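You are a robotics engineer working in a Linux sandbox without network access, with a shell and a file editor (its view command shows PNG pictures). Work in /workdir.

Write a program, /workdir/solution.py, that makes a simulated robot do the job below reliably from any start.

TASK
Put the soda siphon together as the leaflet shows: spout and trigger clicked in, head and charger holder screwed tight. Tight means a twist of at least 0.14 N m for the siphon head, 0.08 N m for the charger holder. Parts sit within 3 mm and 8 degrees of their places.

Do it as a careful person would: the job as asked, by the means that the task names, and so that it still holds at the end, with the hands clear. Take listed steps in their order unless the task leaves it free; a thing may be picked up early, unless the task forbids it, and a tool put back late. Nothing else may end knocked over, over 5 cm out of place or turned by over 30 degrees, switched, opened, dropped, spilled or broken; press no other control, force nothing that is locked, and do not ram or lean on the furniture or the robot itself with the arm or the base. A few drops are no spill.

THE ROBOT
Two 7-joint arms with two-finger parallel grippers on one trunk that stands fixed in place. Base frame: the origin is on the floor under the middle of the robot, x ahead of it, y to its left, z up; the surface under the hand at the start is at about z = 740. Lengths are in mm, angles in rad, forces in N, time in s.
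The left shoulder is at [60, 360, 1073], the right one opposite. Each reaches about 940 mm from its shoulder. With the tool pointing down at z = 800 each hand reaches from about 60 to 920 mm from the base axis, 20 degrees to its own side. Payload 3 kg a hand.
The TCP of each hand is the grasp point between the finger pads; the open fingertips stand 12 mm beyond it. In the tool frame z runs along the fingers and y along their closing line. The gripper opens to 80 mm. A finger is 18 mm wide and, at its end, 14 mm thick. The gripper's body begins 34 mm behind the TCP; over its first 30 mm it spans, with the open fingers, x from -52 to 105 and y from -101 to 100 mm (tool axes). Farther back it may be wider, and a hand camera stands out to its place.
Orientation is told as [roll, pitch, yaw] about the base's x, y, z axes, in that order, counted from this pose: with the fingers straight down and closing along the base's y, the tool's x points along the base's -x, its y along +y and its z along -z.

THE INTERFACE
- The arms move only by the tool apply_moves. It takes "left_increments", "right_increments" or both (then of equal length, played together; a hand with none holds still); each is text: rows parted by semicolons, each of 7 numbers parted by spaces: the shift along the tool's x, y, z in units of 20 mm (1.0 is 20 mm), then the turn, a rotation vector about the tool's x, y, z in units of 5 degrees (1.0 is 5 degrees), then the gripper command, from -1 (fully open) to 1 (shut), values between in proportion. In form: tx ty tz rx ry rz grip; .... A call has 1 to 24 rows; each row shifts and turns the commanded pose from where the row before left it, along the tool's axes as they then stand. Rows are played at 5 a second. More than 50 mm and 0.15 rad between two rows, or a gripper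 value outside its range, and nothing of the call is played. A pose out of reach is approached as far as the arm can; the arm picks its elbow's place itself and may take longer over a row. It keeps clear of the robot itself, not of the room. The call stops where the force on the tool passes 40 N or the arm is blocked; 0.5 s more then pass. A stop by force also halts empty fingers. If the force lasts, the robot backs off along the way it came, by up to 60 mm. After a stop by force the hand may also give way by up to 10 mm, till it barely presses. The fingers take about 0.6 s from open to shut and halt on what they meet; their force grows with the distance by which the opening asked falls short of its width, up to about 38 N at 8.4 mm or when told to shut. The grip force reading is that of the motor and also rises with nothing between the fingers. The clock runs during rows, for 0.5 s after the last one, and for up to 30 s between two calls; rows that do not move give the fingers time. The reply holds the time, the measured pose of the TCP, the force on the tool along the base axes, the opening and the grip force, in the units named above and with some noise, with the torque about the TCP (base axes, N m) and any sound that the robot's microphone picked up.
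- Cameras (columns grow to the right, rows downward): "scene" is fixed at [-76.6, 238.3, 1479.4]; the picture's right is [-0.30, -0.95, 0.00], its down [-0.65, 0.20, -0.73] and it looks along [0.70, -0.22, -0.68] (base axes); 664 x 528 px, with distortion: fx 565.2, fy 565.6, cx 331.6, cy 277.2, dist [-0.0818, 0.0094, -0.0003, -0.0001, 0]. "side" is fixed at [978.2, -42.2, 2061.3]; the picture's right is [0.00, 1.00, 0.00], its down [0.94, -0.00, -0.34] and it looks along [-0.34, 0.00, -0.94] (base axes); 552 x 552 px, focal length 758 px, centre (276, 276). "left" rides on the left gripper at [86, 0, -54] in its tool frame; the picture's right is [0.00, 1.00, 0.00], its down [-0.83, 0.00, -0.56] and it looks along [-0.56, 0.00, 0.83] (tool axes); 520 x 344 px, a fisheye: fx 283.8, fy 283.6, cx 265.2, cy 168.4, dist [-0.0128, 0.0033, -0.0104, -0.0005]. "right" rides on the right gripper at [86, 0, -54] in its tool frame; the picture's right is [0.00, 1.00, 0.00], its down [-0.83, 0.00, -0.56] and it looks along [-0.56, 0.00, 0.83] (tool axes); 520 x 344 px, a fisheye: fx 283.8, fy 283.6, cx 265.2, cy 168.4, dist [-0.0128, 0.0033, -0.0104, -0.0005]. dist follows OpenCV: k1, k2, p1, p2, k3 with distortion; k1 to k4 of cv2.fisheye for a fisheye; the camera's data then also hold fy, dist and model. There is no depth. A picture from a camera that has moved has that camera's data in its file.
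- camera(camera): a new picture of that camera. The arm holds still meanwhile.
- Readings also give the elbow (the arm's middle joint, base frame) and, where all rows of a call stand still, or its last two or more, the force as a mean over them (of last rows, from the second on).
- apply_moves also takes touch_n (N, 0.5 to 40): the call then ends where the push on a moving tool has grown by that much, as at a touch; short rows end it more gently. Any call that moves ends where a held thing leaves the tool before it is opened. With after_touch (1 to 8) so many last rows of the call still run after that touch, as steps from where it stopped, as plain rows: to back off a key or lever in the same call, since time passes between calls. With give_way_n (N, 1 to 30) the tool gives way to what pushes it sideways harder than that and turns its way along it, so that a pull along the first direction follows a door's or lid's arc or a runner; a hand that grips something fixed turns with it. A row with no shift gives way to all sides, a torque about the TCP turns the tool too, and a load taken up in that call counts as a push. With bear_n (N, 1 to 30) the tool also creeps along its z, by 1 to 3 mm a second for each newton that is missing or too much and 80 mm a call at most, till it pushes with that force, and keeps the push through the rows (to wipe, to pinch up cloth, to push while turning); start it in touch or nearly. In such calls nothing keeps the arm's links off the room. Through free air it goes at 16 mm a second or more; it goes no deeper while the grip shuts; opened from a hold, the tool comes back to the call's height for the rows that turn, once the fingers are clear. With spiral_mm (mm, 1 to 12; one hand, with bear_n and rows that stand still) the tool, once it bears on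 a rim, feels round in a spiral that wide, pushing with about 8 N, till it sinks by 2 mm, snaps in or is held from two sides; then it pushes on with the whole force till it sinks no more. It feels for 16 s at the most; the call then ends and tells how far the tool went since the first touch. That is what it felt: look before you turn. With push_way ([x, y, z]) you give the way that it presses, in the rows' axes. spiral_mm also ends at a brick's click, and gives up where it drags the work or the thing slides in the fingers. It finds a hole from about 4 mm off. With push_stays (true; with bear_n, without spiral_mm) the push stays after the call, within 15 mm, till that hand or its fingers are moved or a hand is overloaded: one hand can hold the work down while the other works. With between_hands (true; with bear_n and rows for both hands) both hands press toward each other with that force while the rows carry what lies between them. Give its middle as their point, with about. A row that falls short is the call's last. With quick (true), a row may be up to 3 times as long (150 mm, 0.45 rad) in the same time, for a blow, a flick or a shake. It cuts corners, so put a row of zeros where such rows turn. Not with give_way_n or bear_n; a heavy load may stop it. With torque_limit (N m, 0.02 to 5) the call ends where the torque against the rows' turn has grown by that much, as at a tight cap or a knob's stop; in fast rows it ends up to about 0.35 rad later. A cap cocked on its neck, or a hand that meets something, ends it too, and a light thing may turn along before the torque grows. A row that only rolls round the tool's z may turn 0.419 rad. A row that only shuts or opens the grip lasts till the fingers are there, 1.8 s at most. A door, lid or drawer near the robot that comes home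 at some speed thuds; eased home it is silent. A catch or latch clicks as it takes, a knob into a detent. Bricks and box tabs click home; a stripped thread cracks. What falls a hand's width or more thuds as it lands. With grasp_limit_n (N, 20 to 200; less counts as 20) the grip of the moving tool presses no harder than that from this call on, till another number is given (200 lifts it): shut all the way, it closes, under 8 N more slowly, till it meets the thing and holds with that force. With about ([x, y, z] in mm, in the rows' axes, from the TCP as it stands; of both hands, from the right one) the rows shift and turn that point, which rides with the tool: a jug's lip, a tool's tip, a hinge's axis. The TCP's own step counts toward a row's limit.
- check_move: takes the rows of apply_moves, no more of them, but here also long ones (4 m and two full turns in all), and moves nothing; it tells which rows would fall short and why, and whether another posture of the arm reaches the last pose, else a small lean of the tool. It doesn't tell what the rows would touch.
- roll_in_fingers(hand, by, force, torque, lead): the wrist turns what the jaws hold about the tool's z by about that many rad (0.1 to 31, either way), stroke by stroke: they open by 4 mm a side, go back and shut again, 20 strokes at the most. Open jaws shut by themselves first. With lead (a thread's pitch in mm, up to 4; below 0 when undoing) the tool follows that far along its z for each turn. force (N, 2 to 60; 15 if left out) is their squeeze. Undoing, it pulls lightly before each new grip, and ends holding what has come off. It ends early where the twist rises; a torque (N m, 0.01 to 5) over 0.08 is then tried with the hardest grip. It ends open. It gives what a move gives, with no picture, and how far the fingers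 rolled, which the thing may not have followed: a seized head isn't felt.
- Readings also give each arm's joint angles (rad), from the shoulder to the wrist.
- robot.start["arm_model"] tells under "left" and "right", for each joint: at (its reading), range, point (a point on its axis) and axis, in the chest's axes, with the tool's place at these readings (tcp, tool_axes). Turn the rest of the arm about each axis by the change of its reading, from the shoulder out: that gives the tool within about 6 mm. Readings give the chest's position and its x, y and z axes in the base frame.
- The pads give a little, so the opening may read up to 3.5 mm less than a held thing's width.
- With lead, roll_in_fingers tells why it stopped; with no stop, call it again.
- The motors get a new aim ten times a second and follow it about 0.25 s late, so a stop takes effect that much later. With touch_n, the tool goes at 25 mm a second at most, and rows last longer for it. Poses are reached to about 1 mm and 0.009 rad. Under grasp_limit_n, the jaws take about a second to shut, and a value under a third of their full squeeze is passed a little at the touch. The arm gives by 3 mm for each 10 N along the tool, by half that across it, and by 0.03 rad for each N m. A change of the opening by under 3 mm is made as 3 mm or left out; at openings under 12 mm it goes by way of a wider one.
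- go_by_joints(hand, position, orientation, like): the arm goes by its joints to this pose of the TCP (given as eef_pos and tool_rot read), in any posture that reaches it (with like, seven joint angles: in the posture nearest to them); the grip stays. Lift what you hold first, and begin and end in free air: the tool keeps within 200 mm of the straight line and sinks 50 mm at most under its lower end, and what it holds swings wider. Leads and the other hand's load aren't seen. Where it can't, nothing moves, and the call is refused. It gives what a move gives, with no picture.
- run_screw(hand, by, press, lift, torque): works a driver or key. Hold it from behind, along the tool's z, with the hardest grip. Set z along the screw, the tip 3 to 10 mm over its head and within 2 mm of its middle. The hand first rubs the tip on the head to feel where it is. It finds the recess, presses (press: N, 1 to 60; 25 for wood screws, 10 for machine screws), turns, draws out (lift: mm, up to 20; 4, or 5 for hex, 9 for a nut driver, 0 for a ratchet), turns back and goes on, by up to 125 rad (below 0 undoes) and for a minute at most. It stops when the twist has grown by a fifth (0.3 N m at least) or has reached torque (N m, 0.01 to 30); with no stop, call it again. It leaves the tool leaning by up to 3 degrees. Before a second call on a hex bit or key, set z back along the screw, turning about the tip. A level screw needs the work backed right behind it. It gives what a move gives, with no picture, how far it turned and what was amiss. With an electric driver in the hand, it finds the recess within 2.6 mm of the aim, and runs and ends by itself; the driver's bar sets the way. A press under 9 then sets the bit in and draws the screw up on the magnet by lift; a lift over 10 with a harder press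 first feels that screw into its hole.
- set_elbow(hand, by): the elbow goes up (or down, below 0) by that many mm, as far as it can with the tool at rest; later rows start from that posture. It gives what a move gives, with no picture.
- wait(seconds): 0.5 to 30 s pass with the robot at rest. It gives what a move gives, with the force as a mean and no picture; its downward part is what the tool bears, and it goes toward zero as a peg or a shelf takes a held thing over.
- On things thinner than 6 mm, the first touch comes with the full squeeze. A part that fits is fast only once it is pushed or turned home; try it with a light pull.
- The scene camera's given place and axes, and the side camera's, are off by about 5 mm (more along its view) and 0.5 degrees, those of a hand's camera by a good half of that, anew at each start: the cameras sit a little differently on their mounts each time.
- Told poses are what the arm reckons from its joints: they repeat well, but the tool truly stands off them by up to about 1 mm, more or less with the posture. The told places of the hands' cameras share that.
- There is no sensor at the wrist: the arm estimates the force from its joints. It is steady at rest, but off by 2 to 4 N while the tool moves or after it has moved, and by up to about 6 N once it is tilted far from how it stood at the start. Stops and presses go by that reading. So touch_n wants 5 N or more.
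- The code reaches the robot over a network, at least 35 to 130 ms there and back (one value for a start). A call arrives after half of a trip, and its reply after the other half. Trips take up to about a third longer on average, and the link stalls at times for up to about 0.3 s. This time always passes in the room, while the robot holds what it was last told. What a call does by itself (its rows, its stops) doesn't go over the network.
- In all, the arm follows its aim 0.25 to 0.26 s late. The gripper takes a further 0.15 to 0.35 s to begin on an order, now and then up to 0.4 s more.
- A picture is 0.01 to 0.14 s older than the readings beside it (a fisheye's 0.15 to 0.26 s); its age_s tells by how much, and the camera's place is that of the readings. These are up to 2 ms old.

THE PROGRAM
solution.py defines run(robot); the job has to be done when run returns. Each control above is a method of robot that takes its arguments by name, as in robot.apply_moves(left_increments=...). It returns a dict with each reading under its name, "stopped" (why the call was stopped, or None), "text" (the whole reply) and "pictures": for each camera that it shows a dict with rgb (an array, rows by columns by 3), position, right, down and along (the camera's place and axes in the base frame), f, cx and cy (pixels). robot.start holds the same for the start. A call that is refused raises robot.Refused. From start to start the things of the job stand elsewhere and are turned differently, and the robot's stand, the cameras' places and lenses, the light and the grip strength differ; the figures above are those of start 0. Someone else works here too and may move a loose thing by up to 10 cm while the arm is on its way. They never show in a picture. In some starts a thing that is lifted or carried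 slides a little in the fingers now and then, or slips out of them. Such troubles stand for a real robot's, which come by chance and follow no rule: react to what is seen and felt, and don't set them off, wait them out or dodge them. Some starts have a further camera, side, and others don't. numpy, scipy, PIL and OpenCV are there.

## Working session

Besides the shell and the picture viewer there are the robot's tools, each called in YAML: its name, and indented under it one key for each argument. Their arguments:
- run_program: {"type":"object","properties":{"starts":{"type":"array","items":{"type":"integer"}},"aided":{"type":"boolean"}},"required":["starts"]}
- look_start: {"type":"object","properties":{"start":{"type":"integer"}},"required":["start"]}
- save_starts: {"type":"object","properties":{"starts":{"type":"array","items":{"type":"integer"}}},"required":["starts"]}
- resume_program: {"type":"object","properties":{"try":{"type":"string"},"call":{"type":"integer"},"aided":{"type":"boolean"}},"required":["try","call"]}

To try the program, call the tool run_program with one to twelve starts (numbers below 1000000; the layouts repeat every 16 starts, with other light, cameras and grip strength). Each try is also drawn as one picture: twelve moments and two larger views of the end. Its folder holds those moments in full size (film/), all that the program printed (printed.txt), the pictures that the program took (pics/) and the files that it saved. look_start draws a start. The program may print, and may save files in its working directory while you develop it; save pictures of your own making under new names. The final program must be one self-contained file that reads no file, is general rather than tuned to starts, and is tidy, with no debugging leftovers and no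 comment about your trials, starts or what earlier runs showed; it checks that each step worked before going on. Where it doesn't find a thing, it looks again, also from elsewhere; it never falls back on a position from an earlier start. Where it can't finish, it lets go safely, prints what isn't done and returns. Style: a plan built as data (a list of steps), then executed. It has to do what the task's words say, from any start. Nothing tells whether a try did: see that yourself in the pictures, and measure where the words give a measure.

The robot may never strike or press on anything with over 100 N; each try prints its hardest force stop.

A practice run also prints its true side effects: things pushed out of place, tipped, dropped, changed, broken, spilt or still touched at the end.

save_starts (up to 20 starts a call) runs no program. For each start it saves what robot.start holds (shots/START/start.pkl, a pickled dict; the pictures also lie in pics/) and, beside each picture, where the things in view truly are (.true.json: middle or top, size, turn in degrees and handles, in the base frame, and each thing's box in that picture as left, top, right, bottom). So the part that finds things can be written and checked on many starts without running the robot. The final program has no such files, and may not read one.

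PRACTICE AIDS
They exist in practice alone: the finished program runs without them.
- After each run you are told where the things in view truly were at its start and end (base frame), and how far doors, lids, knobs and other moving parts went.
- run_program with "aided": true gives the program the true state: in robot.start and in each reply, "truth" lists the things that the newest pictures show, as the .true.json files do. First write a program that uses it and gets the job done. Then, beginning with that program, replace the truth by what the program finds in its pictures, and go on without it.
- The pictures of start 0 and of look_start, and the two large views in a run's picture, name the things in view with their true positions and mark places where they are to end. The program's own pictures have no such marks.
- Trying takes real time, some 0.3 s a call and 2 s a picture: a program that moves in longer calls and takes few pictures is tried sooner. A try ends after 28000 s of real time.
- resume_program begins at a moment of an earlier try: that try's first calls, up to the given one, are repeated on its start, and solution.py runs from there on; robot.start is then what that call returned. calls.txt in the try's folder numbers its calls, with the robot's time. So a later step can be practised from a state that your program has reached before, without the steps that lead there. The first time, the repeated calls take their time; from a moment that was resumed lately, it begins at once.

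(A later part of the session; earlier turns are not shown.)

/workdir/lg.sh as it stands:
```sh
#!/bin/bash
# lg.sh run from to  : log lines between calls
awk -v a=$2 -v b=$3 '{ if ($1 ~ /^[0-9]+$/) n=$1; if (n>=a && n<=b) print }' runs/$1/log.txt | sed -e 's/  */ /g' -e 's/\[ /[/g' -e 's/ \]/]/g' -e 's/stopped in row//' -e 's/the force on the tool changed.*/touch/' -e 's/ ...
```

```bash
cd /workdir && ./lg.sh 021_start26 219 330 200 | head -120
```

```text
219 look r view 47
>> spot trigger 220
 = spot [645.4 -113.3 745.6] z[-0.99, 0.1, 0.07] yaw5.7 cpu6
==== have the charger within easy reach (after call 219)
==== have the holder within easy reach (after call 219)
==== set the head on the neck (after call 219)
> insert head
>> plan_pick
 = plan_pick head right tilt 0 merit -0.2 -0.5 w49.8 final True firm True cpu1
>> take head
220 t366 go1 r [465.2 -131.3 1086.3] [0.1 -0.1 90.3] F [1.3, 0.6, 1.2] Mz 0.22 op 80.0 q7 -1.07 
221 t368 ap11 r [466.2 -131.4 832.9] [-0.1 0. 90.4] F [-0.5, 0.9, 1.9] Mz 0.2 op 63.0 q7 -1.04 
>>> confirm head right
223 look r view 48
 = confirm [465.6 -131. 738.8] z[0.0, 0.0, 1.0] yaw0.4 cpu1
224 t372 ap5 touch=10 r [465.6 -131.2 787.2] [-0.1 -0.1 90.4] F [0.0, -0.6, 0.1] Mz 0.18 op 63.0 q7 -1.06 
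225 t374 ap7 touch=7 r [465.7 -131.3 769.3] [-0.1 -0.1 90.4] F [-0.9, -0.1, 0.0] Mz 0.19 op 63.0 q7 -1.06 
226 t376 ap1 grasp=200 r [465. -130.7 769.2] [-0.2 0.3 90.4] F [-3.1, 0.4, 0.4] Mz 0.16 op 49.6 q7 -1.04 
 T head [465.0, -132.0, 768.0] -179.0 0 [740.0, 796.0]
227 t378 ap5 r [465.4 -131.5 813.8] [0. -0.2 90.4] F [-1.1, -1.6, 0.7] Mz 0.12 op 49.6 q7 -1.06 
 T head [465.0, -134.0, 812.0] -179.0 1 [784.0, 841.0]
228 t379 ap12 r [465.3 -131.5 911.9] [-0.1 -0.3 90.4] F [0.0, -0.1, -0.5] Mz 0.16 op 9.6 q7 -1.07 STOP  5 (right hand): the held thing left the tool; the commanded pose is now the measured one
 T head [246.0, -130.0, 528.0] -140.0 60 [493.0, 564.0]
229 t381 wa1 secon=0.8 l [301.4 519.6 1253.5] [-0.1 -0.2 -0.1] F [-0.9, 1.1, -1.2] Mz 0.0 op 80.0 q7 -0.57 
229 t381 wa1 secon=0.8 r [465.2 -131.4 912.] [-0.1 -0.3 90.4] F [-0.1, -0.2, -0.3] Mz 0.17 op 0.0 q7 -1.07 
 | heard: thud, thud, thud
 T head [465.0, -1092.0, 42.0] -101.0 129 [-14.0, 99.0]
!! insert the head slipped out of the right hand
> recover
>> withdraw
230 t382 ap6 r [464.6 -131.7 1086.6] [-0.1 -0.4 90.4] F [-1.8, 1.1, 0.7] Mz 0.14 op 0.0 q7 -1.07 
 T head [480.0, -1060.0, 24.0] -163.0 90 [-12.0, 61.0]
231 t384 ap1 r [464.4 -131.8 1086.9] [-0.1 -0.3 90.4] F [-2.0, 2.3, 1.3] Mz 0.19 op 80.0 q7 -1.07 
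232 t389 go1 r [465.9 -58.3 1087.2] [0. 14.2 -90.7] F [-0.8, -1.2, 0.1] Mz 0.03 op 80.0 q7 1.99 
234 look r view 49
235 t392 go1 r [365.9 -85.6 1086.7] [0.1 9.1 -25.7] F [-0.8, -0.3, 0.4] Mz 0.09 op 80.0 q7 1.04 
237 look r view 50
238 t395 go1 r [442.7 -146.3 1088.5] [0.3 22.1 29.5] F [-1.3, -0.1, -0.9] Mz 0.21 op 80.0 q7 -0.0 
240 look r view 51
241 t399 go1 r [296.4 -228.1 1086.5] [-0.1 -0.7 29.3] F [-1.6, 0.0, -0.4] Mz 0.12 op 80.0 q7 -0.01 
243 look r view 52
244 t402 go1 r [454.1 -242.9 1087.] [0.1 9.4 84.3] F [-0.8, 0.3, -1.7] Mz 0.19 op 80.0 q7 -1.05 
246 look r view 53
247 t406 go1 r [529.3 -171.1 1087.9] [0.1 14.4 149.4] F [-1.8, 0.9, -2.1] Mz 0.13 op 80.0 q7 -2.01 
249 look r view 54
> spot head 220
 judged head 0.71 0.28
 judged head 0.71 0.28
 judged head 0.68 0.68
 judged head 0.70 0.28
 = spot [674.7 -321.3 784.8] z[0.23, -0.71, -0.67] yaw-101.0 cpu103
> insert head
>> plan_pick
>>> any_pick head
 = any_pick None cpu2
!! plan_pick no hand can get at the head
> recover
>> withdraw
250 t437 ap1 r [529.6 -172. 1088.2] [0.1 14.3 149.3] F [-0.6, 0.9, -1.0] Mz 0.1 op 80.0 q7 -2.01 
251 t444 go1 r [717.8 -274.8 1088.2] [0. 14. -118.3] F [-0.9, 1.1, 0.5] Mz -0.06 op 80.0 q7 2.01 
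253 look r view 55
254 t447 go1 r [616.6 -253.2 1087.5] [0.1 9.2 -53.] F [0.7, -0.8, 1.1] Mz 0.01 op 80.0 q7 1.01 
256 look r view 56
257 t450 go1 r [657. -342.2 1088.] [0. 22.2 2.] F [0.1, 0.2, -0.9] Mz 0.21 op 80.0 q7 0.0 
259 look r view 57
260 t454 go1 r [489.4 -347.6 1086.7] [-0.2 -0.8 2.] F [-0.6, -0.3, 0.3] Mz 0.15 op 80.0 q7 -0.01 
262 look r view 58
263 t457 go1 r [622.8 -433.2 1087.5] [0. 9.2 56.8] F [-1.3, -1.1, -1.5] Mz 0.19 op 80.0 q7 -1.03 
265 look r view 59
266 t460 go1 r [722.4 -404.9 1087.6] [0.1 14.2 121.9] F [0.0, 0.2, -0.2] Mz 0.16 op 80.0 q7 -2.04 
268 look r view 60
> spot head 220
 = spot False cpu4
269 t468 go1 r [299.1 -520. 1252.4] [0. -0.2 -0.1] F [-2.0, 0.0, 0.2] Mz 0.08 op 80.0 q7 -0.57 
270 t469 ap1 l [301.4 519.5 1253.5] [-0.1 -0.2 -0.1] F [0.0, 0.6, -1.6] Mz -0.05 op 80.0 q7 -0.57 
271 t473 go1 l [337.7 -297.6 1088.5] [0.1 24.2 0.] F [-1.0, 0.2, -0.6] Mz 0.08 op 80.0 q7 1.08 
273 look l view 61
274 t476 go1 l [367.2 -296.7 1086.6] [0.1 -0.6 -0.1] F [1.4, 0.8, -1.4] Mz -0.11 op 80.0 q7 1.13 
276 look l view 62
277 t479 go1 l [574. -206.7 1091.3] [0.1 -3.8 -14.9] F [-0.6, 0.9, 0.2] Mz -0.04 op 80.0 q7 0.58 
279 look l view 63
280 t482 go1 l [597.9 -100.5 1088.2] [0. 12.1 -69.9] F [-0.8, 0.3, -1.9] Mz -0.02 op 80.0 q7 -0.48 
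282 look l view 64
283 t486 go1 l [560.7 -103.8 1086.6] [0.2 -0.7 -90.] F [0.2, 0.3, -1.8] Mz 0.05 op 80.0 q7 -0.82 
285 look l view 65
286 t489 go1 l [446.1 -196.1 1087.1] [-0.1 6.2 -130.] F [0.6, -0.5, -1.9] Mz -0.07 op 80.0 q7 -1.24 
288 look l view 66
289 t492 go1 l [547.5 -243.8 1087.7] [0.1 9.1 -180.] F [-0.9, 0.9, -0.2] Mz -0.13 op 80.0 q7 -2.2 
291 look l view 67
292 t499 go1 l [526.3 -228.8 1087.7] [-0.2 9.2 34.9] F [-1.3, 0.5, 0.4] Mz 0.02 op 80.0 q7 1.45 
294 look l view 68
295 t504 go1 l [300.2 519.4 1253.] [0.1 -0.2 0.] F [-1.3, 1.0, -1.3] Mz 0.06 op 80.0 q7 -0.57 
296 t505 ap1 r [298.8 -520.2 1253.] [-0.1 -0.1 0.] F [0.0, -0.3, 0.3] Mz 0.1 op 80.0 q7 -0.57 
297 t507 go1 r [334.9 -297.1 1088.] [0.1 24.2 0.2] F [0.2, -2.0, -0.6] Mz 0.1 op 80.0 q7 0.15 
299 look r view 69
300 t509 go1 r [366.7 -297.6 1086.3] [-0.2 -0.7 -0.2] F [-2.1, -1.2, 1.1] Mz 0.15 op 80.0 q7 0.2 
302 look r view 70
303 t512 go1 r [605. -354.5 1091.3] [0. -3.5 15.] F [-0.8, -0.3, -1.6] Mz 0.11 op 80.0 q7 -0.27 
305 look r view 71
306 t515 go1 r [729.2 -379.8 1087.9] [0. 12.3 70.2] F [-1.1, 1.0, -0.9] Mz 0.26 op 80.0 q7 -1.15 
308 look r view 72
309 t518 go1 r [559.1 -490.1 1086.] [-0.3 -1. 90.1] F [-0.6, -0.7, 1.2] Mz 0.19 op 80.0 q7 -1.84 
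311 look r view 73
312 t521 go1 r [445. -398.5 1087.] [0.1 6.3 130.1] F [-1.1, -1.0, 0.4] Mz 0.19 op 80.0 q7 -2.29 
314 look r view 74
315 t525 go1 r [588.9 -298.3 1087.1] [0.1 9.3 179.9] F [-1.6, -0.5, -0.2] Mz 0.16 op 80.0 q7 -3.0 
317 look r view 75
318 t534 go1 r [382. -194.4 1087.2] [-0.1 9.1 -69.9] F [-0.7, -0.3, 0.3] Mz 0.12 op 80.0 q7 1.54 
320 look r view 76
321 t537 go1 r [630.4 -233.7 1087.2] [-0.1 9.5 -34.8] F [-1.1, -0.6, 1.0] Mz 0.1 op 80.0 q7 0.75 
323 look r view 77
> spot head 550
 judged head 0.14 0.14
 judged head 0.13 0.13
 judged head 0.13 0.13
 judged head 0.14 0.14
 = spot False cpu134
> recover
>> withdraw
324 t569 ap1 r [630.1 -233.7 1087.] [-0.1 9.4 -34.9] F [-0.1, -0.7, 1.4] Mz 0.08 op 80.0 q7 0.75 
```

```bash
cd /workdir && for d in runs/01[3589]_start* runs/021_start*; do [ -f $d/log.txt ] && grep -n "slipped out" $d/log.txt | while IFS=: read ln rest; do p=$(echo $rest | sed 's/.*the \([a-z]*\) slipped.*/\1/'); echo "== $d $p"; sed -n "$((ln-12)),$((ln+6))p" $d/log.txt | grep "T $p\|STOP\|go1\|heard" | sed -e 's/  */ /g' | cut -c1-150; done; done
```

```text
== runs/018_start16 seal
 T seal [297.0, 91.0, 745.0] 76.0 0 [740.0, 750.0]
 T seal [297.0, 90.0, 790.0] 75.0 0 [785.0, 794.0]
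 T seal [299.0, 90.0, 1078.0] 75.0 0 [1073.0, 1083.0]
123 t206 go1 r [ 426.6 -105.5 1089.8] [ 0.2 -0.1 73.3] F [-0.1, -0.7, -1.0] Mz 0.0 op 14.2 q7 -0.68 STOP stopped (right hand): the held thing left the
 | heard: thud
 T seal [432.0, -111.0, 923.0] 143.0 20 [912.0, 935.0]
126 t214 go1 r [ 421.7 -29.7 1086.6] [ 0. 14.2 -85.1] F [1.3, -1.1, -3.0] Mz -0.07 op 80.0 q7 1.97 
129 t217 go1 r [ 324.4 -67.5 1085.8] [ -0.1 9.2 -19.9] F [0.8, -0.1, -1.7] Mz -0.08 op 80.0 q7 1.06 
== runs/018_start24 sleeve
 T sleeve [796.0, -50.0, 772.0] 88.0 0 [741.0, 804.0]
 T sleeve [795.0, -50.0, 817.0] 88.0 0 [785.0, 849.0]
76 t127 ap12 r [ 787.7 -51.7 1127.6] [ 0.3 -14.8 -0.2] F [-0.9, -0.8, -0.3] Mz 0.02 op 5.1 q7 0.45 STOP stopped in row 12 (right hand): the held thing
 | heard: thud
 T sleeve [790.0, -52.0, 771.0] 41.0 0 [740.0, 803.0]
79 t133 go1 r [ 757.1 1. 1088.8] [ 0.1 14.3 -97.2] F [0.0, -0.6, 0.5] Mz 0.05 op 80.0 q7 2.04 
82 t136 go1 r [ 696. 6.6 1088.2] [ 0.1 9. -31.9] F [0.9, 0.0, 0.5] Mz -0.04 op 80.0 q7 1.03 
== runs/018_start24 spout
 T spout [399.0, -7.0, 746.0] 92.0 90 [737.0, 755.0]
 T spout [398.0, -8.0, 791.0] 92.0 90 [782.0, 800.0]
597 t951 ap12 r [ 397.5 -25.6 1039. ] [ 0.1 34.7 92.4] F [-3.5, 0.7, -2.2] Mz 0.05 op 0.0 q7 -0.56 STOP stopped in row 10 (right hand): the held thing
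 | heard: thud
 T spout [377.0, 5.0, 748.0] 180.0 82 [738.0, 758.0]
 T spout [378.0, 8.0, 746.0] 74.0 90 [737.0, 755.0]
601 t959 go1 r [ 376.2 65.6 1088.2] [ 0.1 14.1 -73.5] F [-1.4, 0.3, -0.9] Mz -0.22 op 79.6 q7 2.0 
== runs/018_start24 charger
 T charger [840.0, 65.0, 773.0] -179.0 0 [740.0, 805.0]
 T charger [841.0, 65.0, 817.0] -179.0 0 [785.0, 850.0]
 T charger [807.0, 76.0, 1106.0] -179.0 0 [1074.0, 1139.0]
773 t1262 go1 l [ 750.8 22.9 1133.3] [ 0.5 15.1 -169.8] F [0.8, -0.4, -0.1] Mz -0.18 op 0.0 q7 -2.44 STOP stopped (left hand): the held thing left the
 | heard: thud
 T charger [794.0, 38.0, 765.0] -119.0 73 [744.0, 785.0]
 T charger [790.0, 37.0, 749.0] -76.0 90 [738.0, 760.0]
776 t1266 go1 l [ 789.3 76. 1088.7] [ 0.2 14.1 -145.9] F [-1.4, -0.4, -0.7] Mz -0.23 op 80.0 q7 -2.09 
779 t1270 go1 l [ 733.6 133.4 1089.2] [ 0.2 9.4 -80.8] F [1.5, -0.9, -0.6] Mz 0.03 op 80.0 q7 -1.03 
== runs/018_start24 charger
877 t1516 go1 l [ 388.4 -6.1 1090.1] [ 0. 44.9 -0.2] F [0.4, 0.3, -2.1] Mz 0.17 op 16.8 q7 0.6 
 T charger [399.0, -7.0, 1084.0] 89.0 89 [1072.0, 1095.0]
878 t1518 ap13 l [388.8 -5.7 905.8] [ 0. 45.3 0.2] F [0.8, 0.2, -1.2] Mz 0.1 op 0.0 q7 0.46 STOP stopped in row 8 (left hand): the held thing left the
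 | heard: thud
 T charger [439.0, -7.0, 764.0] 138.0 108 [743.0, 785.0]
 T charger [519.0, -8.0, 749.0] 89.0 90 [738.0, 760.0]
881 t1525 go1 l [ 299.2 520.7 1253.5] [ 0. -0.2 0. ] F [-1.5, -2.7, -0.2] Mz 0.12 op 0.0 q7 -0.57 
883 t1530 go1 r [ 377.9 66.9 1088. ] [ -0.1 14. -73.5] F [0.1, 0.4, -0.9] Mz 0.02 op 80.0 q7 2.0 
== runs/019_start16 seal
 T seal [298.0, 91.0, 745.0] 74.0 0 [740.0, 749.0]
 T seal [297.0, 91.0, 789.0] 74.0 0 [784.0, 794.0]
113 t194 ap12 r [296. 90.7 928.3] [ 0. -0.2 -0.1] F [0.1, -0.6, -2.9] Mz -0.03 op 13.7 q7 1.1 STOP stopped in row 6 (right hand): the held thing left 
 | heard: thud
 T seal [326.0, 54.0, 755.0] -165.0 67 [734.0, 777.0]
 T seal [335.0, 42.0, 744.0] -179.0 0 [740.0, 749.0]
116 t201 go1 r [ 302. -519.5 1250.7] [-0.2 0.1 0.1] F [-0.5, -0.1, -0.8] Mz -0.12 op 0.0 q7 -0.57 
118 t205 go1 l [ 368.9 105.7 1088.7] [ -0.1 14.2 -168.9] F [-0.2, -1.4, 1.8] Mz 0.05 op 79.6 q7 -2.05 
== runs/019_start17 spout
 T spout [569.0, -143.0, 746.0] 69.0 90 [737.0, 755.0]
202 t319 ap5 l [ 561.1 -161.3 792.5] [ 0.2 -5. -114.6] F [-0.3, 0.2, 0.1] Mz -0.34 op 0.0 q7 -1.27 STOP stopped in row 5 (left hand): the held thing l
 T spout [566.0, -144.0, 746.0] 67.0 90 [737.0, 755.0]
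205 t327 go1 l [ 299.3 520.7 1253.4] [-0.1 -0.1 -0.2] F [-1.0, -0.4, -0.3] Mz -0.25 op 0.0 q7 -0.58 
207 t332 go1 r [ 579.4 -68.6 1088.7] [ 0.1 14.1 -96.9] F [-1.8, 1.6, -1.6] Mz -0.1 op 80.0 q7 2.03 
== runs/019_start18 spout
 T spout [868.0, -62.0, 747.0] -134.0 90 [738.0, 755.0]
 T spout [868.0, -61.0, 746.0] -131.0 90 [737.0, 755.0]
 T spout [868.0, -62.0, 790.0] -132.0 90 [781.0, 799.0]
228 t392 ap12 r [859.1 -58.6 874.3] [ -2.4 -30.5 53. ] F [1.2, -1.2, 1.3] Mz 0.22 op 0.0 q7 -0.88 STOP stopped in row 4 (right hand): the held thing l
 T spout [858.0, -62.0, 753.0] 137.0 173 [735.0, 772.0]
232 t402 go1 r [ 775. -35.7 1088.3] [ -0.3 14.1 -100.1] F [0.2, -1.5, 1.1] Mz 0.13 op 80.0 q7 2.01 
== runs/019_start22 trigger
 T trigger [649.0, -105.0, 1081.0] 78.0 91 [1073.0, 1090.0]
226 t406 go1 l [ 648.6 -98.3 1089. ] [ 0.3 -1. -134.4] F [-0.1, -1.4, 0.6] Mz 0.01 op 39.5 q7 -1.67 STOP stopped (left hand): the held thing left the 
 | heard: thud
 T trigger [671.0, -139.0, 752.0] 31.0 85 [739.0, 765.0]
 T trigger [667.0, -136.0, 747.0] 105.0 85 [737.0, 757.0]
228 t411 go1 l [ 298.7 518.8 1253.2] [0. 0. 0.2] F [-0.3, -1.4, -0.1] Mz -0.04 op 0.0 q7 -0.57 
230 t416 go1 r [ 658. -20.7 1088.3] [ 0.1 14.2 -95.9] F [0.3, 0.6, 1.3] Mz 0.0 op 80.1 q7 2.0 
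== runs/019_start23 sleeve
 T sleeve [688.0, -222.0, 772.0] 32.0 0 [740.0, 803.0]
 T sleeve [688.0, -221.0, 816.0] 32.0 0 [785.0, 848.0]
76 t133 ap12 r [ 688.2 -221.7 1143.6] [ 0. 0.1 134.9] F [1.8, 1.1, -0.2] Mz 0.01 op 13.0 q7 -2.13 STOP stopped in row 12 (right hand): the held thing 
 | heard: thud
 T sleeve [691.0, -222.0, 789.0] 31.0 0 [757.0, 820.0]
 T sleeve [691.0, -222.0, 771.0] 31.0 0 [740.0, 803.0]
79 t142 go1 r [ 711.4 -150.4 1088.5] [ 0.2 14.2 -107.4] F [0.1, 1.2, 0.6] Mz 0.03 op 79.9 q7 1.99 
82 t146 go1 r [ 607.2 -147.2 1087.9] [ -0.1 9.1 -42.6] F [1.2, 1.1, 1.8] Mz 0.12 op 79.9 q7 1.01 
== runs/019_start23 sleeve
 T sleeve [691.0, -222.0, 772.0] 31.0 0 [740.0, 803.0]
 T sleeve [690.0, -221.0, 815.0] 31.0 1 [784.0, 847.0]
 T sleeve [690.0, -219.0, 1105.0] 31.0 1 [1073.0, 1136.0]
106 t181 go1 r [ 650.3 -208.5 1145. ] [ 0.2 -0.1 123.8] F [0.3, 0.0, -1.6] Mz 0.17 op 0.0 q7 -1.9 STOP stopped (right hand): the held thing left the t
 | heard: thud
 T sleeve [671.0, -238.0, 753.0] 37.0 84 [730.0, 776.0]
 T sleeve [666.0, -232.0, 752.0] 37.0 85 [730.0, 775.0]
109 t190 go1 r [ 671.9 -134.7 1088.6] [ -0.2 14. -105.5] F [0.9, 0.5, 0.1] Mz 0.09 op 79.9 q7 2.01 
112 t194 go1 r [ 567.6 -134.9 1087.9] [ 0. 9.3 -40.4] F [1.4, 0.6, -0.2] Mz 0.08 op 79.9 q7 1.02 
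== runs/021_start21 seal
 T seal [639.0, -196.0, 1081.0] -31.0 1 [1077.0, 1086.0]
133 t241 go1 r [ 618.3 -175.2 1091.6] [ 0.3 15.1 -86.2] F [-1.2, 1.0, -1.1] Mz -0.09 op 17.1 q7 1.61 STOP stopped (right hand): the held thing left th
 | heard: thud
 T seal [605.0, -92.0, 783.0] -8.0 19 [772.0, 794.0]
 T seal [592.0, -66.0, 750.0] 46.0 21 [738.0, 761.0]
136 t245 go1 r [ 633.5 -100.2 1088.2] [ -0.1 14.4 -101.7] F [0.8, 1.3, -1.3] Mz -0.18 op 80.0 q7 2.01 
139 t249 go1 r [ 529.5 -108.1 1087.2] [ 0. 9. -36.3] F [-0.9, -0.3, -1.3] Mz -0.08 op 80.0 q7 1.02 
== runs/021_start21 charger
 T charger [729.0, -174.0, 773.0] -154.0 0 [740.0, 805.0]
 T charger [730.0, -174.0, 817.0] -154.0 1 [784.0, 849.0]
590 t1053 ap12 r [ 729.8 -173.3 1018.8] [ 0.2 0.2 30.1] F [0.6, 2.6, 0.5] Mz -0.03 op 0.0 q7 -0.25 STOP stopped in row 8 (right hand): the held thing 
 | heard: thud
 T charger [731.0, -176.0, 773.0] 168.0 1 [741.0, 806.0]
 T charger [731.0, -175.0, 772.0] 168.0 0 [740.0, 805.0]
594 t1061 go1 r [ 749.1 -99.5 1088.2] [ 0.1 14. -104.4] F [-3.2, 0.1, -0.6] Mz -0.09 op 79.6 q7 2.0 
== runs/021_start23 sleeve
 T sleeve [688.0, -222.0, 772.0] 32.0 0 [740.0, 803.0]
76 t129 ap5 r [ 687.9 -221.1 854.2] [ 0. 0. 134.9] F [1.1, 1.0, -0.3] Mz 0.04 op 18.4 q7 -2.13 STOP stopped in row 5 (right hand): the held thing left
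 T sleeve [688.0, -222.0, 771.0] 31.0 0 [740.0, 803.0]
80 t140 go1 r [ 711.2 -149.5 1088.1] [ -0.1 14.2 -107.5] F [0.5, 1.2, 0.9] Mz -0.01 op 79.9 q7 1.99 
== runs/021_start23 spout
 T spout [850.0, -210.0, 746.0] -50.0 90 [737.0, 755.0]
240 t424 ap5 r [ 839.3 -198. 796. ] [ 0.1 10.2 132.6] F [0.7, 2.9, -1.8] Mz 0.03 op 0.0 q7 -1.97 STOP stopped in row 5 (right hand): the held thing le
 T spout [848.0, -207.0, 746.0] -45.0 90 [737.0, 755.0]
244 t436 go1 r [ 817.5 -154.7 1088.4] [ 0.2 14. -109.3] F [1.3, 1.1, 0.6] Mz -0.06 op 79.9 q7 2.01 
== runs/021_start24 head
 T head [404.0, 16.0, 813.0] 16.0 0 [785.0, 841.0]
232 t429 ap12 r [ 401.6 16.3 1104.6] [ -0.4 29.6 105.9] F [-2.3, 0.0, -1.0] Mz -0.01 op 35.9 q7 -0.78 STOP stopped in row 12 (right hand): the held th
 | heard: thud
 T head [398.0, 17.0, 782.0] 4.0 0 [754.0, 810.0]
 T head [398.0, 17.0, 768.0] 4.0 0 [740.0, 796.0]
234 t433 go1 r [ 300.6 -520.3 1252.3] [ 0.2 -0.1 -0.2] F [-1.0, -1.1, -1.0] Mz -0.16 op 0.0 q7 -0.57 
236 t438 go1 l [ 473.4 36.6 1088.7] [ -0.3 14.1 -165.4] F [0.2, 0.4, -2.6] Mz 0.14 op 80.0 q7 -2.03 
== runs/021_start24 trigger
 T trigger [638.0, -165.0, 748.0] 79.0 86 [738.0, 758.0]
 T trigger [639.0, -165.0, 793.0] 82.0 85 [783.0, 803.0]
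501 t881 ap12 l [ 654.1 -144.2 968.6] [ 0.8 -4.3 -85.1] F [-0.2, 0.8, -0.1] Mz -0.06 op 0.0 q7 -0.8 STOP stopped in row 8 (left hand): the held thing 
 T trigger [607.0, -202.0, 747.0] 112.0 85 [737.0, 757.0]
504 t887 go1 l [ 299.2 521. 1253.6] [-0.1 -0.1 0.2] F [0.3, -0.8, -0.9] Mz 0.09 op 0.0 q7 -0.57 
== runs/021_start26 head
 T head [465.0, -132.0, 768.0] -179.0 0 [740.0, 796.0]
 T head [465.0, -134.0, 812.0] -179.0 1 [784.0, 841.0]
228 t379 ap12 r [ 465.3 -131.5 911.9] [-0.1 -0.3 90.4] F [0.0, -0.1, -0.5] Mz 0.16 op 9.6 q7 -1.07 STOP stopped in row 5 (right hand): the held thing 
 T head [246.0, -130.0, 528.0] -140.0 60 [493.0, 564.0]
 | heard: thud, thud, thud
 T head [465.0, -1092.0, 42.0] -101.0 129 [-14.0, 99.0]
 T head [480.0, -1060.0, 24.0] -163.0 90 [-12.0, 61.0]
232 t389 go1 r [ 465.9 -58.3 1087.2] [ 0. 14.2 -90.7] F [-0.8, -1.2, 0.1] Mz 0.03 op 80.0 q7 1.99 
```

```bash
cd /workdir && grep "====\|!!\|= stroke\|misfit" runs/021_start24/log.txt | sed -n 8,60p | cut -c1-150; grep -n "40 N" runs/021_start24/log.txt | cut -c1-60
```

```text
==== have the spout within easy reach (after call 182)
==== have the trigger within easy reach (after call 222)
==== have the charger within easy reach (after call 222)
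==== have the holder within easy reach (after call 222)
==== set the head on the neck (after call 222)
!! insert the head slipped out of the right hand
   = misfit head 6.7 mm high, 0.5 mm aside and 0 degrees askew
==== screw the head tight (after call 291)
   = stroke False turned 248 cpu0
   = stroke False turned 433 cpu0
   = stroke False turned 614 cpu0
   = stroke False turned 795 cpu0
   = stroke False turned 1006 cpu0
!! stroke the left hand was stopped: stopped in row 3 (left hand): the force on the tool passed its limit at 40 N (the readings are from after the sto
   = stroke True turned 1095 cpu0
   = stroke True turned 1122 cpu0
   = misfit head 0.1 mm high, 0.4 mm aside and 1 degrees askew
==== click the spout in (after call 434)
   = misfit spout 0.4 mm high, 0.6 mm aside and 2 degrees askew
==== click the trigger in (after call 488)
!! hand_over the trigger slipped out of the left hand
   = misfit trigger 1.3 mm high, 0.8 mm aside and 2 degrees askew
==== stand the charger in the head (after call 612)
   = misfit charger 0.7 mm high, 1.5 mm aside and 1 degrees askew
==== set the holder over the charger (after call 649)
   = misfit holder 4.4 mm high, 0.6 mm aside and 1 degrees askew
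==== screw the holder tight (after call 690)
   = stroke False turned 277 cpu0
   = stroke False turned 557 cpu0
   = stroke False turned 837 cpu0
   = stroke True turned 1102 cpu0
   = stroke True turned 1147 cpu0
   = stroke True turned 1183 cpu0
   = misfit holder 0.2 mm high, 0.2 mm aside and 1 degrees askew
==== take the hands clear (after call 851)
643:363 t656 ap23 bear_=29 torqu=0.25 l [299.3 -66.1 933.4] 
644:     | stops so far: 1, the hardest at 40 N
650:!! stroke the left hand was stopped: stopped in row 3 (l
652:     | stops so far: 1, the hardest at 40 N
659:     | stops so far: 1, the hardest at 40 N
668:     | stops so far: 1, the hardest at 40 N
670:     | stops so far: 1, the hardest at 40 N
672:     | stops so far: 1, the hardest at 40 N
674:     | stops so far: 1, the hardest at 40 N
678:     | stops so far: 1, the hardest at 40 N
680:     | stops so far: 1, the hardest at 40 N
682:     | stops so far: 1, the hardest at 40 N
684:     | stops so far: 1, the hardest at 40 N
689:     | stops so far: 1, the hardest at 40 N
696:     | stops so far: 1, the hardest at 40 N
703:     | stops so far: 1, the hardest at 40 N
710:     | stops so far: 1, the hardest at 40 N
718:     | stops so far: 1, the hardest at 40 N
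725:     | stops so far: 1, the hardest at 40 N
733:     | stops so far: 1, the hardest at 40 N
735:     | stops so far: 1, the hardest at 40 N
737:     | stops so far: 1, the hardest at 40 N
745:     | stops so far: 1, the hardest at 40 N
747:     | stops so far: 1, the hardest at 40 N
749:     | stops so far: 1, the hardest at 40 N
751:     | stops so far: 1, the hardest at 40 N
753:     | stops so far: 1, the hardest at 40 N
755:     | stops so far: 1, the hardest at 40 N
758:     | stops so far: 1, the hardest at 40 N
761:     | stops so far: 1, the hardest at 40 N
764:     | stops so far: 1, the hardest at 40 N
767:     | stops so far: 1, the hardest at 40 N
770:     | stops so far: 1, the hardest at 40 N
776:     | stops so far: 1, the hardest at 40 N
778:     | stops so far: 1, the hardest at 40 N
780:     | stops so far: 1, the hardest at 40 N
782:     | stops so far: 1, the hardest at 40 N
786:     | stops so far: 1, the hardest at 40 N
788:     | stops so far: 1, the hardest at 40 N
790:     | stops so far: 1, the hardest at 40 N
792:     | stops so far: 1, the hardest at 40 N
794:     | stops so far: 1, the hardest at 40 N
799:     | stops so far: 1, the hardest at 40 N
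806:     | stops so far: 1, the hardest at 40 N
813:     | stops so far: 1, the hardest at 40 N
821:     | stops so far: 1, the hardest at 40 N
828:     | stops so far: 1, the hardest at 40 N
836:     | stops so far: 1, the hardest at 40 N
838:     | stops so far: 1, the hardest at 40 N
840:     | stops so far: 1, the hardest at 40 N
853:     | stops so far: 1, the hardest at 40 N
855:     | stops so far: 1, the hardest at 40 N
857:     | stops so far: 1, the hardest at 40 N
859:     | stops so far: 1, the hardest at 40 N
861:     | stops so far: 1, the hardest at 40 N
863:     | stops so far: 1, the hardest at 40 N
868:     | stops so far: 1, the hardest at 40 N
870:     | stops so far: 1, the hardest at 40 N
872:     | stops so far: 1, the hardest at 40 N
874:     | stops so far: 1, the hardest at 40 N
878:     | stops so far: 1, the hardest at 40 N
881:     | stops so far: 1, the hardest at 40 N
884:     | stops so far: 1, the hardest at 40 N
887:     | stops so far: 1, the hardest at 40 N
894:     | stops so far: 1, the hardest at 40 N
896:     | stops so far: 1, the hardest at 40 N
898:     | stops so far: 1, the hardest at 40 N
900:     | stops so far: 1, the hardest at 40 N
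903:     | stops so far: 1, the hardest at 40 N
905:     | stops so far: 1, the hardest at 40 N
907:     | stops so far: 1, the hardest at 40 N
909:     | stops so far: 1, the hardest at 40 N
912:     | stops so far: 1, the hardest at 40 N
916:     | stops so far: 1, the hardest at 40 N
918:     | stops so far: 1, the hardest at 40 N
920:     | stops so far: 1, the hardest at 40 N
929:     | stops so far: 1, the hardest at 40 N
939:     | stops so far: 1, the hardest at 40 N
942:     | stops so far: 1, the hardest at 40 N
950:     | stops so far: 1, the hardest at 40 N
957:     | stops so far: 1, the hardest at 40 N
961:     | stops so far: 1, the hardest at 40 N
968:     | stops so far: 1, the hardest at 40 N
971:     | stops so far: 1, the hardest at 40 N
976:     | stops so far: 1, the hardest at 40 N
981:     | stops so far: 1, the hardest at 40 N
993:     | stops so far: 1, the hardest at 40 N
995:     | stops so far: 1, the hardest at 40 N
997:     | stops so far: 1, the hardest at 40 N
999:     | stops so far: 1, the hardest at 40 N
1001:     | stops so far: 1, the hardest at 40 N
1003:     | stops so far: 1, the hardest at 40 N
1008:     | stops so far: 1, the hardest at 40 N
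1010:     | stops so far: 1, the hardest at 40 N
1012:     | stops so far: 1, the hardest at 40 N
1015:     | stops so far: 1, the hardest at 40 N
1019:     | stops so far: 1, the hardest at 40 N
1023:     | stops so far: 1, the hardest at 40 N
1028:     | stops so far: 1, the hardest at 40 N
1030:     | stops so far: 1, the hardest at 40 N
1032:     | stops so far: 1, the hardest at 40 N
1034:     | stops so far: 1, the hardest at 40 N
1037:     | stops so far: 1, the hardest at 40 N
1040:     | stops so far: 1, the hardest at 40 N
1043:     | stops so far: 1, the hardest at 40 N
1046:     | stops so far: 1, the hardest at 40 N
1049:     | stops so far: 1, the hardest at 40 N
1060:     | stops so far: 1, the hardest at 40 N
1062:     | stops so far: 1, the hardest at 40 N
1064:     | stops so far: 1, the hardest at 40 N
1069:     | stops so far: 1, the hardest at 40 N
1071:     | stops so far: 1, the hardest at 40 N
1073:     | stops so far: 1, the hardest at 40 N
1075:     | stops so far: 1, the hardest at 40 N
1077:     | stops so far: 1, the hardest at 40 N
1080:     | stops so far: 1, the hardest at 40 N
1086:     | stops so far: 1, the hardest at 40 N
1089:     | stops so far: 1, the hardest at 40 N
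1092:     | stops so far: 1, the hardest at 40 N
1095:     | stops so far: 1, the hardest at 40 N
1099:     | stops so far: 1, the hardest at 40 N
1102:     | stops so far: 1, the hardest at 40 N
1105:     | stops so far: 1, the hardest at 40 N
1107:     | stops so far: 1, the hardest at 40 N
1109:     | stops so far: 1, the hardest at 40 N
1111:     | stops so far: 1, the hardest at 40 N
1114:     | stops so far: 1, the hardest at 40 N
1117:     | stops so far: 1, the hardest at 40 N
1120:     | stops so far: 1, the hardest at 40 N
1123:     | stops so far: 1, the hardest at 40 N
1126:     | stops so far: 1, the hardest at 40 N
1134:     | stops so far: 1, the hardest at 40 N
1136:     | stops so far: 1, the hardest at 40 N
1138:     | stops so far: 1, the hardest at 40 N
1143:     | stops so far: 1, the hardest at 40 N
1145:     | stops so far: 1, the hardest at 40 N
1147:     | stops so far: 1, the hardest at 40 N
1150:     | stops so far: 1, the hardest at 40 N
1154:     | stops so far: 1, the hardest at 40 N
1157:     | stops so far: 1, the hardest at 40 N
1160:     | stops so far: 1, the hardest at 40 N
1163:     | stops so far: 1, the hardest at 40 N
1170:     | stops so far: 1, the hardest at 40 N
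1172:     | stops so far: 1, the hardest at 40 N
1175:     | stops so far: 1, the hardest at 40 N
1178:     | stops so far: 1, the hardest at 40 N
1180:     | stops so far: 1, the hardest at 40 N
1182:     | stops so far: 1, the hardest at 40 N
1184:     | stops so far: 1, the hardest at 40 N
1187:     | stops so far: 1, the hardest at 40 N
1191:     | stops so far: 1, the hardest at 40 N
1194:     | stops so far: 1, the hardest at 40 N
1196:     | stops so far: 1, the hardest at 40 N
1207:     | stops so far: 1, the hardest at 40 N
1218:     | stops so far: 1, the hardest at 40 N
1221:     | stops so far: 1, the hardest at 40 N
1224:     | stops so far: 1, the hardest at 40 N
1231:     | stops so far: 1, the hardest at 40 N
1234:     | stops so far: 1, the hardest at 40 N
1238:     | stops so far: 1, the hardest at 40 N
1246:     | stops so far: 1, the hardest at 40 N
1254:     | stops so far: 1, the hardest at 40 N
1258:     | stops so far: 1, the hardest at 40 N
1262:     | stops so far: 1, the hardest at 40 N
1274:     | stops so far: 1, the hardest at 40 N
1276:     | stops so far: 1, the hardest at 40 N
1278:     | stops so far: 1, the hardest at 40 N
1280:     | stops so far: 1, the hardest at 40 N
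1282:     | stops so far: 1, the hardest at 40 N
1284:     | stops so far: 1, the hardest at 40 N
1289:     | stops so far: 1, the hardest at 40 N
1291:     | stops so far: 1, the hardest at 40 N
1293:     | stops so far: 1, the hardest at 40 N
1295:     | stops so far: 1, the hardest at 40 N
1298:     | stops so far: 1, the hardest at 40 N
1301:     | stops so far: 1, the hardest at 40 N
1304:     | stops so far: 1, the hardest at 40 N
1307:     | stops so far: 1, the hardest at 40 N
1311:     | stops so far: 1, the hardest at 40 N
1314:     | stops so far: 1, the hardest at 40 N
1316:     | stops so far: 1, the hardest at 40 N
1325:     | stops so far: 1, the hardest at 40 N
1335:     | stops so far: 1, the hardest at 40 N
1338:     | stops so far: 1, the hardest at 40 N
1341:     | stops so far: 1, the hardest at 40 N
1346:     | stops so far: 1, the hardest at 40 N
1349:     | stops so far: 1, the hardest at 40 N
1362:     | stops so far: 1, the hardest at 40 N
1364:     | stops so far: 1, the hardest at 40 N
1366:     | stops so far: 1, the hardest at 40 N
1368:     | stops so far: 1, the hardest at 40 N
1370:     | stops so far: 1, the hardest at 40 N
1372:     | stops so far: 1, the hardest at 40 N
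1377:     | stops so far: 1, the hardest at 40 N
1379:     | stops so far: 1, the hardest at 40 N
1381:     | stops so far: 1, the hardest at 40 N
1384:     | stops so far: 1, the hardest at 40 N
1387:     | stops so far: 1, the hardest at 40 N
1390:     | stops so far: 1, the hardest at 40 N
1393:     | stops so far: 1, the hardest at 40 N
1397:     | stops so far: 1, the hardest at 40 N
1399:     | stops so far: 1, the hardest at 40 N
1401:     | stops so far: 1, the hardest at 40 N
1410:     | stops so far: 1, the hardest at 40 N
1413:     | stops so far: 1, the hardest at 40 N
1426:     | stops so far: 1, the hardest at 40 N
1429:     | stops so far: 1, the hardest at 40 N
1432:     | stops so far: 1, the hardest at 40 N
1435:     | stops so far: 1, the hardest at 40 N
1438:     | stops so far: 1, the hardest at 40 N
1441:     | stops so far: 1, the hardest at 40 N
1449:     | stops so far: 1, the hardest at 40 N
1455:     | stops so far: 1, the hardest at 40 N
1466:     | stops so far: 1, the hardest at 40 N
1474:     | stops so far: 1, the hardest at 40 N
1476:     | stops so far: 1, the hardest at 40 N
1478:     | stops so far: 1, the hardest at 40 N
1480:     | stops so far: 1, the hardest at 40 N
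1482:     | stops so far: 1, the hardest at 40 N
1484:     | stops so far: 1, the hardest at 40 N
1486:     | stops so far: 1, the hardest at 40 N
1490:     | stops so far: 1, the hardest at 40 N
1492:     | stops so far: 1, the hardest at 40 N
1494:     | stops so far: 1, the hardest at 40 N
1496:     | stops so far: 1, the hardest at 40 N
1498:     | stops so far: 1, the hardest at 40 N
1510:     | stops so far: 1, the hardest at 40 N
1520:     | stops so far: 1, the hardest at 40 N
1531:     | stops so far: 1, the hardest at 40 N
1538:     | stops so far: 1, the hardest at 40 N
1548:     | stops so far: 1, the hardest at 40 N
1556:     | stops so far: 1, the hardest at 40 N
1564:     | stops so far: 1, the hardest at 40 N
1568:     | stops so far: 1, the hardest at 40 N
1570:     | stops so far: 1, the hardest at 40 N
1572:     | stops so far: 1, the hardest at 40 N
1574:     | stops so far: 1, the hardest at 40 N
1577:     | stops so far: 1, the hardest at 40 N
1585:     | stops so far: 1, the hardest at 40 N
1596:     | stops so far: 1, the hardest at 40 N
1606:     | stops so far: 1, the hardest at 40 N
1613:     | stops so far: 1, the hardest at 40 N
1621:     | stops so far: 1, the hardest at 40 N
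1625:     | stops so far: 1, the hardest at 40 N
1627:     | stops so far: 1, the hardest at 40 N
1629:     | stops so far: 1, the hardest at 40 N
1631:     | stops so far: 1, the hardest at 40 N
1634:     | stops so far: 1, the hardest at 40 N
1645:     | stops so far: 1, the hardest at 40 N
1655:     | stops so far: 1, the hardest at 40 N
1663:     | stops so far: 1, the hardest at 40 N
1673:     | stops so far: 1, the hardest at 40 N
1677:     | stops so far: 1, the hardest at 40 N
1679:     | stops so far: 1, the hardest at 40 N
1681:     | stops so far: 1, the hardest at 40 N
1683:     | stops so far: 1, the hardest at 40 N
1685:     | stops so far: 1, the hardest at 40 N
1687:     | stops so far: 1, the hardest at 40 N
1690:     | stops so far: 1, the hardest at 40 N
1698:     | stops so far: 1, the hardest at 40 N
1709:     | stops so far: 1, the hardest at 40 N
1716:     | stops so far: 1, the hardest at 40 N
1727:     | stops so far: 1, the hardest at 40 N
1738:     | stops so far: 1, the hardest at 40 N
1750:     | stops so far: 1, the hardest at 40 N
1760:     | stops so far: 1, the hardest at 40 N
1763:     | stops so far: 1, the hardest at 40 N
1765:     | stops so far: 1, the hardest at 40 N
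1767:     | stops so far: 1, the hardest at 40 N
1775:     | stops so far: 1, the hardest at 40 N
1777:     | stops so far: 1, the hardest at 40 N
1779:     | stops so far: 1, the hardest at 40 N
1781:     | stops so far: 1, the hardest at 40 N
1783:     | stops so far: 1, the hardest at 40 N
1785:     | stops so far: 1, the hardest at 40 N
1788:     | stops so far: 1, the hardest at 40 N
1791:     | stops so far: 1, the hardest at 40 N
1794:     | stops so far: 1, the hardest at 40 N
1797:     | stops so far: 1, the hardest at 40 N
1800:     | stops so far: 1, the hardest at 40 N
1806:     | stops so far: 1, the hardest at 40 N
1808:     | stops so far: 1, the hardest at 40 N
1810:     | stops so far: 1, the hardest at 40 N
1812:     | stops so far: 1, the hardest at 40 N
1816:     | stops so far: 1, the hardest at 40 N
1818:     | stops so far: 1, the hardest at 40 N
1820:     | stops so far: 1, the hardest at 40 N
1822:     | stops so far: 1, the hardest at 40 N
1824:     | stops so far: 1, the hardest at 40 N
1826:     | stops so far: 1, the hardest at 40 N
1833:     | stops so far: 1, the hardest at 40 N
1844:     | stops so far: 1, the hardest at 40 N
1855:     | stops so far: 1, the hardest at 40 N
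1867:     | stops so far: 1, the hardest at 40 N
1870:     | stops so far: 1, the hardest at 40 N
1873:     | stops so far: 1, the hardest at 40 N
1875:     | stops so far: 1, the hardest at 40 N
1877:     | stops so far: 1, the hardest at 40 N
1885:     | stops so far: 1, the hardest at 40 N
1887:     | stops so far: 1, the hardest at 40 N
1889:     | stops so far: 1, the hardest at 40 N
1891:     | stops so far: 1, the hardest at 40 N
1893:     | stops so far: 1, the hardest at 40 N
1895:     | stops so far: 1, the hardest at 40 N
1898:     | stops so far: 1, the hardest at 40 N
1901:     | stops so far: 1, the hardest at 40 N
1904:     | stops so far: 1, the hardest at 40 N
1907:     | stops so far: 1, the hardest at 40 N
1910:     | stops so far: 1, the hardest at 40 N
1916:     | stops so far: 1, the hardest at 40 N
1918:     | stops so far: 1, the hardest at 40 N
1920:     | stops so far: 1, the hardest at 40 N
1922:     | stops so far: 1, the hardest at 40 N
1926:     | stops so far: 1, the hardest at 40 N
1928:     | stops so far: 1, the hardest at 40 N
1930:     | stops so far: 1, the hardest at 40 N
1932:     | stops so far: 1, the hardest at 40 N
1934:     | stops so far: 1, the hardest at 40 N
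1945:     | stops so far: 1, the hardest at 40 N
1956:     | stops so far: 1, the hardest at 40 N
1967:     | stops so far: 1, the hardest at 40 N
1978:     | stops so far: 1, the hardest at 40 N
1990:     | stops so far: 1, the hardest at 40 N
1992:     | stops so far: 1, the hardest at 40 N
1995:     | stops so far: 1, the hardest at 40 N
1997:     | stops so far: 1, the hardest at 40 N
1999:     | stops so far: 1, the hardest at 40 N
2009:     | stops so far: 1, the hardest at 40 N
2011:     | stops so far: 1, the hardest at 40 N
2013:     | stops so far: 1, the hardest at 40 N
2015:     | stops so far: 1, the hardest at 40 N
2017:     | stops so far: 1, the hardest at 40 N
```

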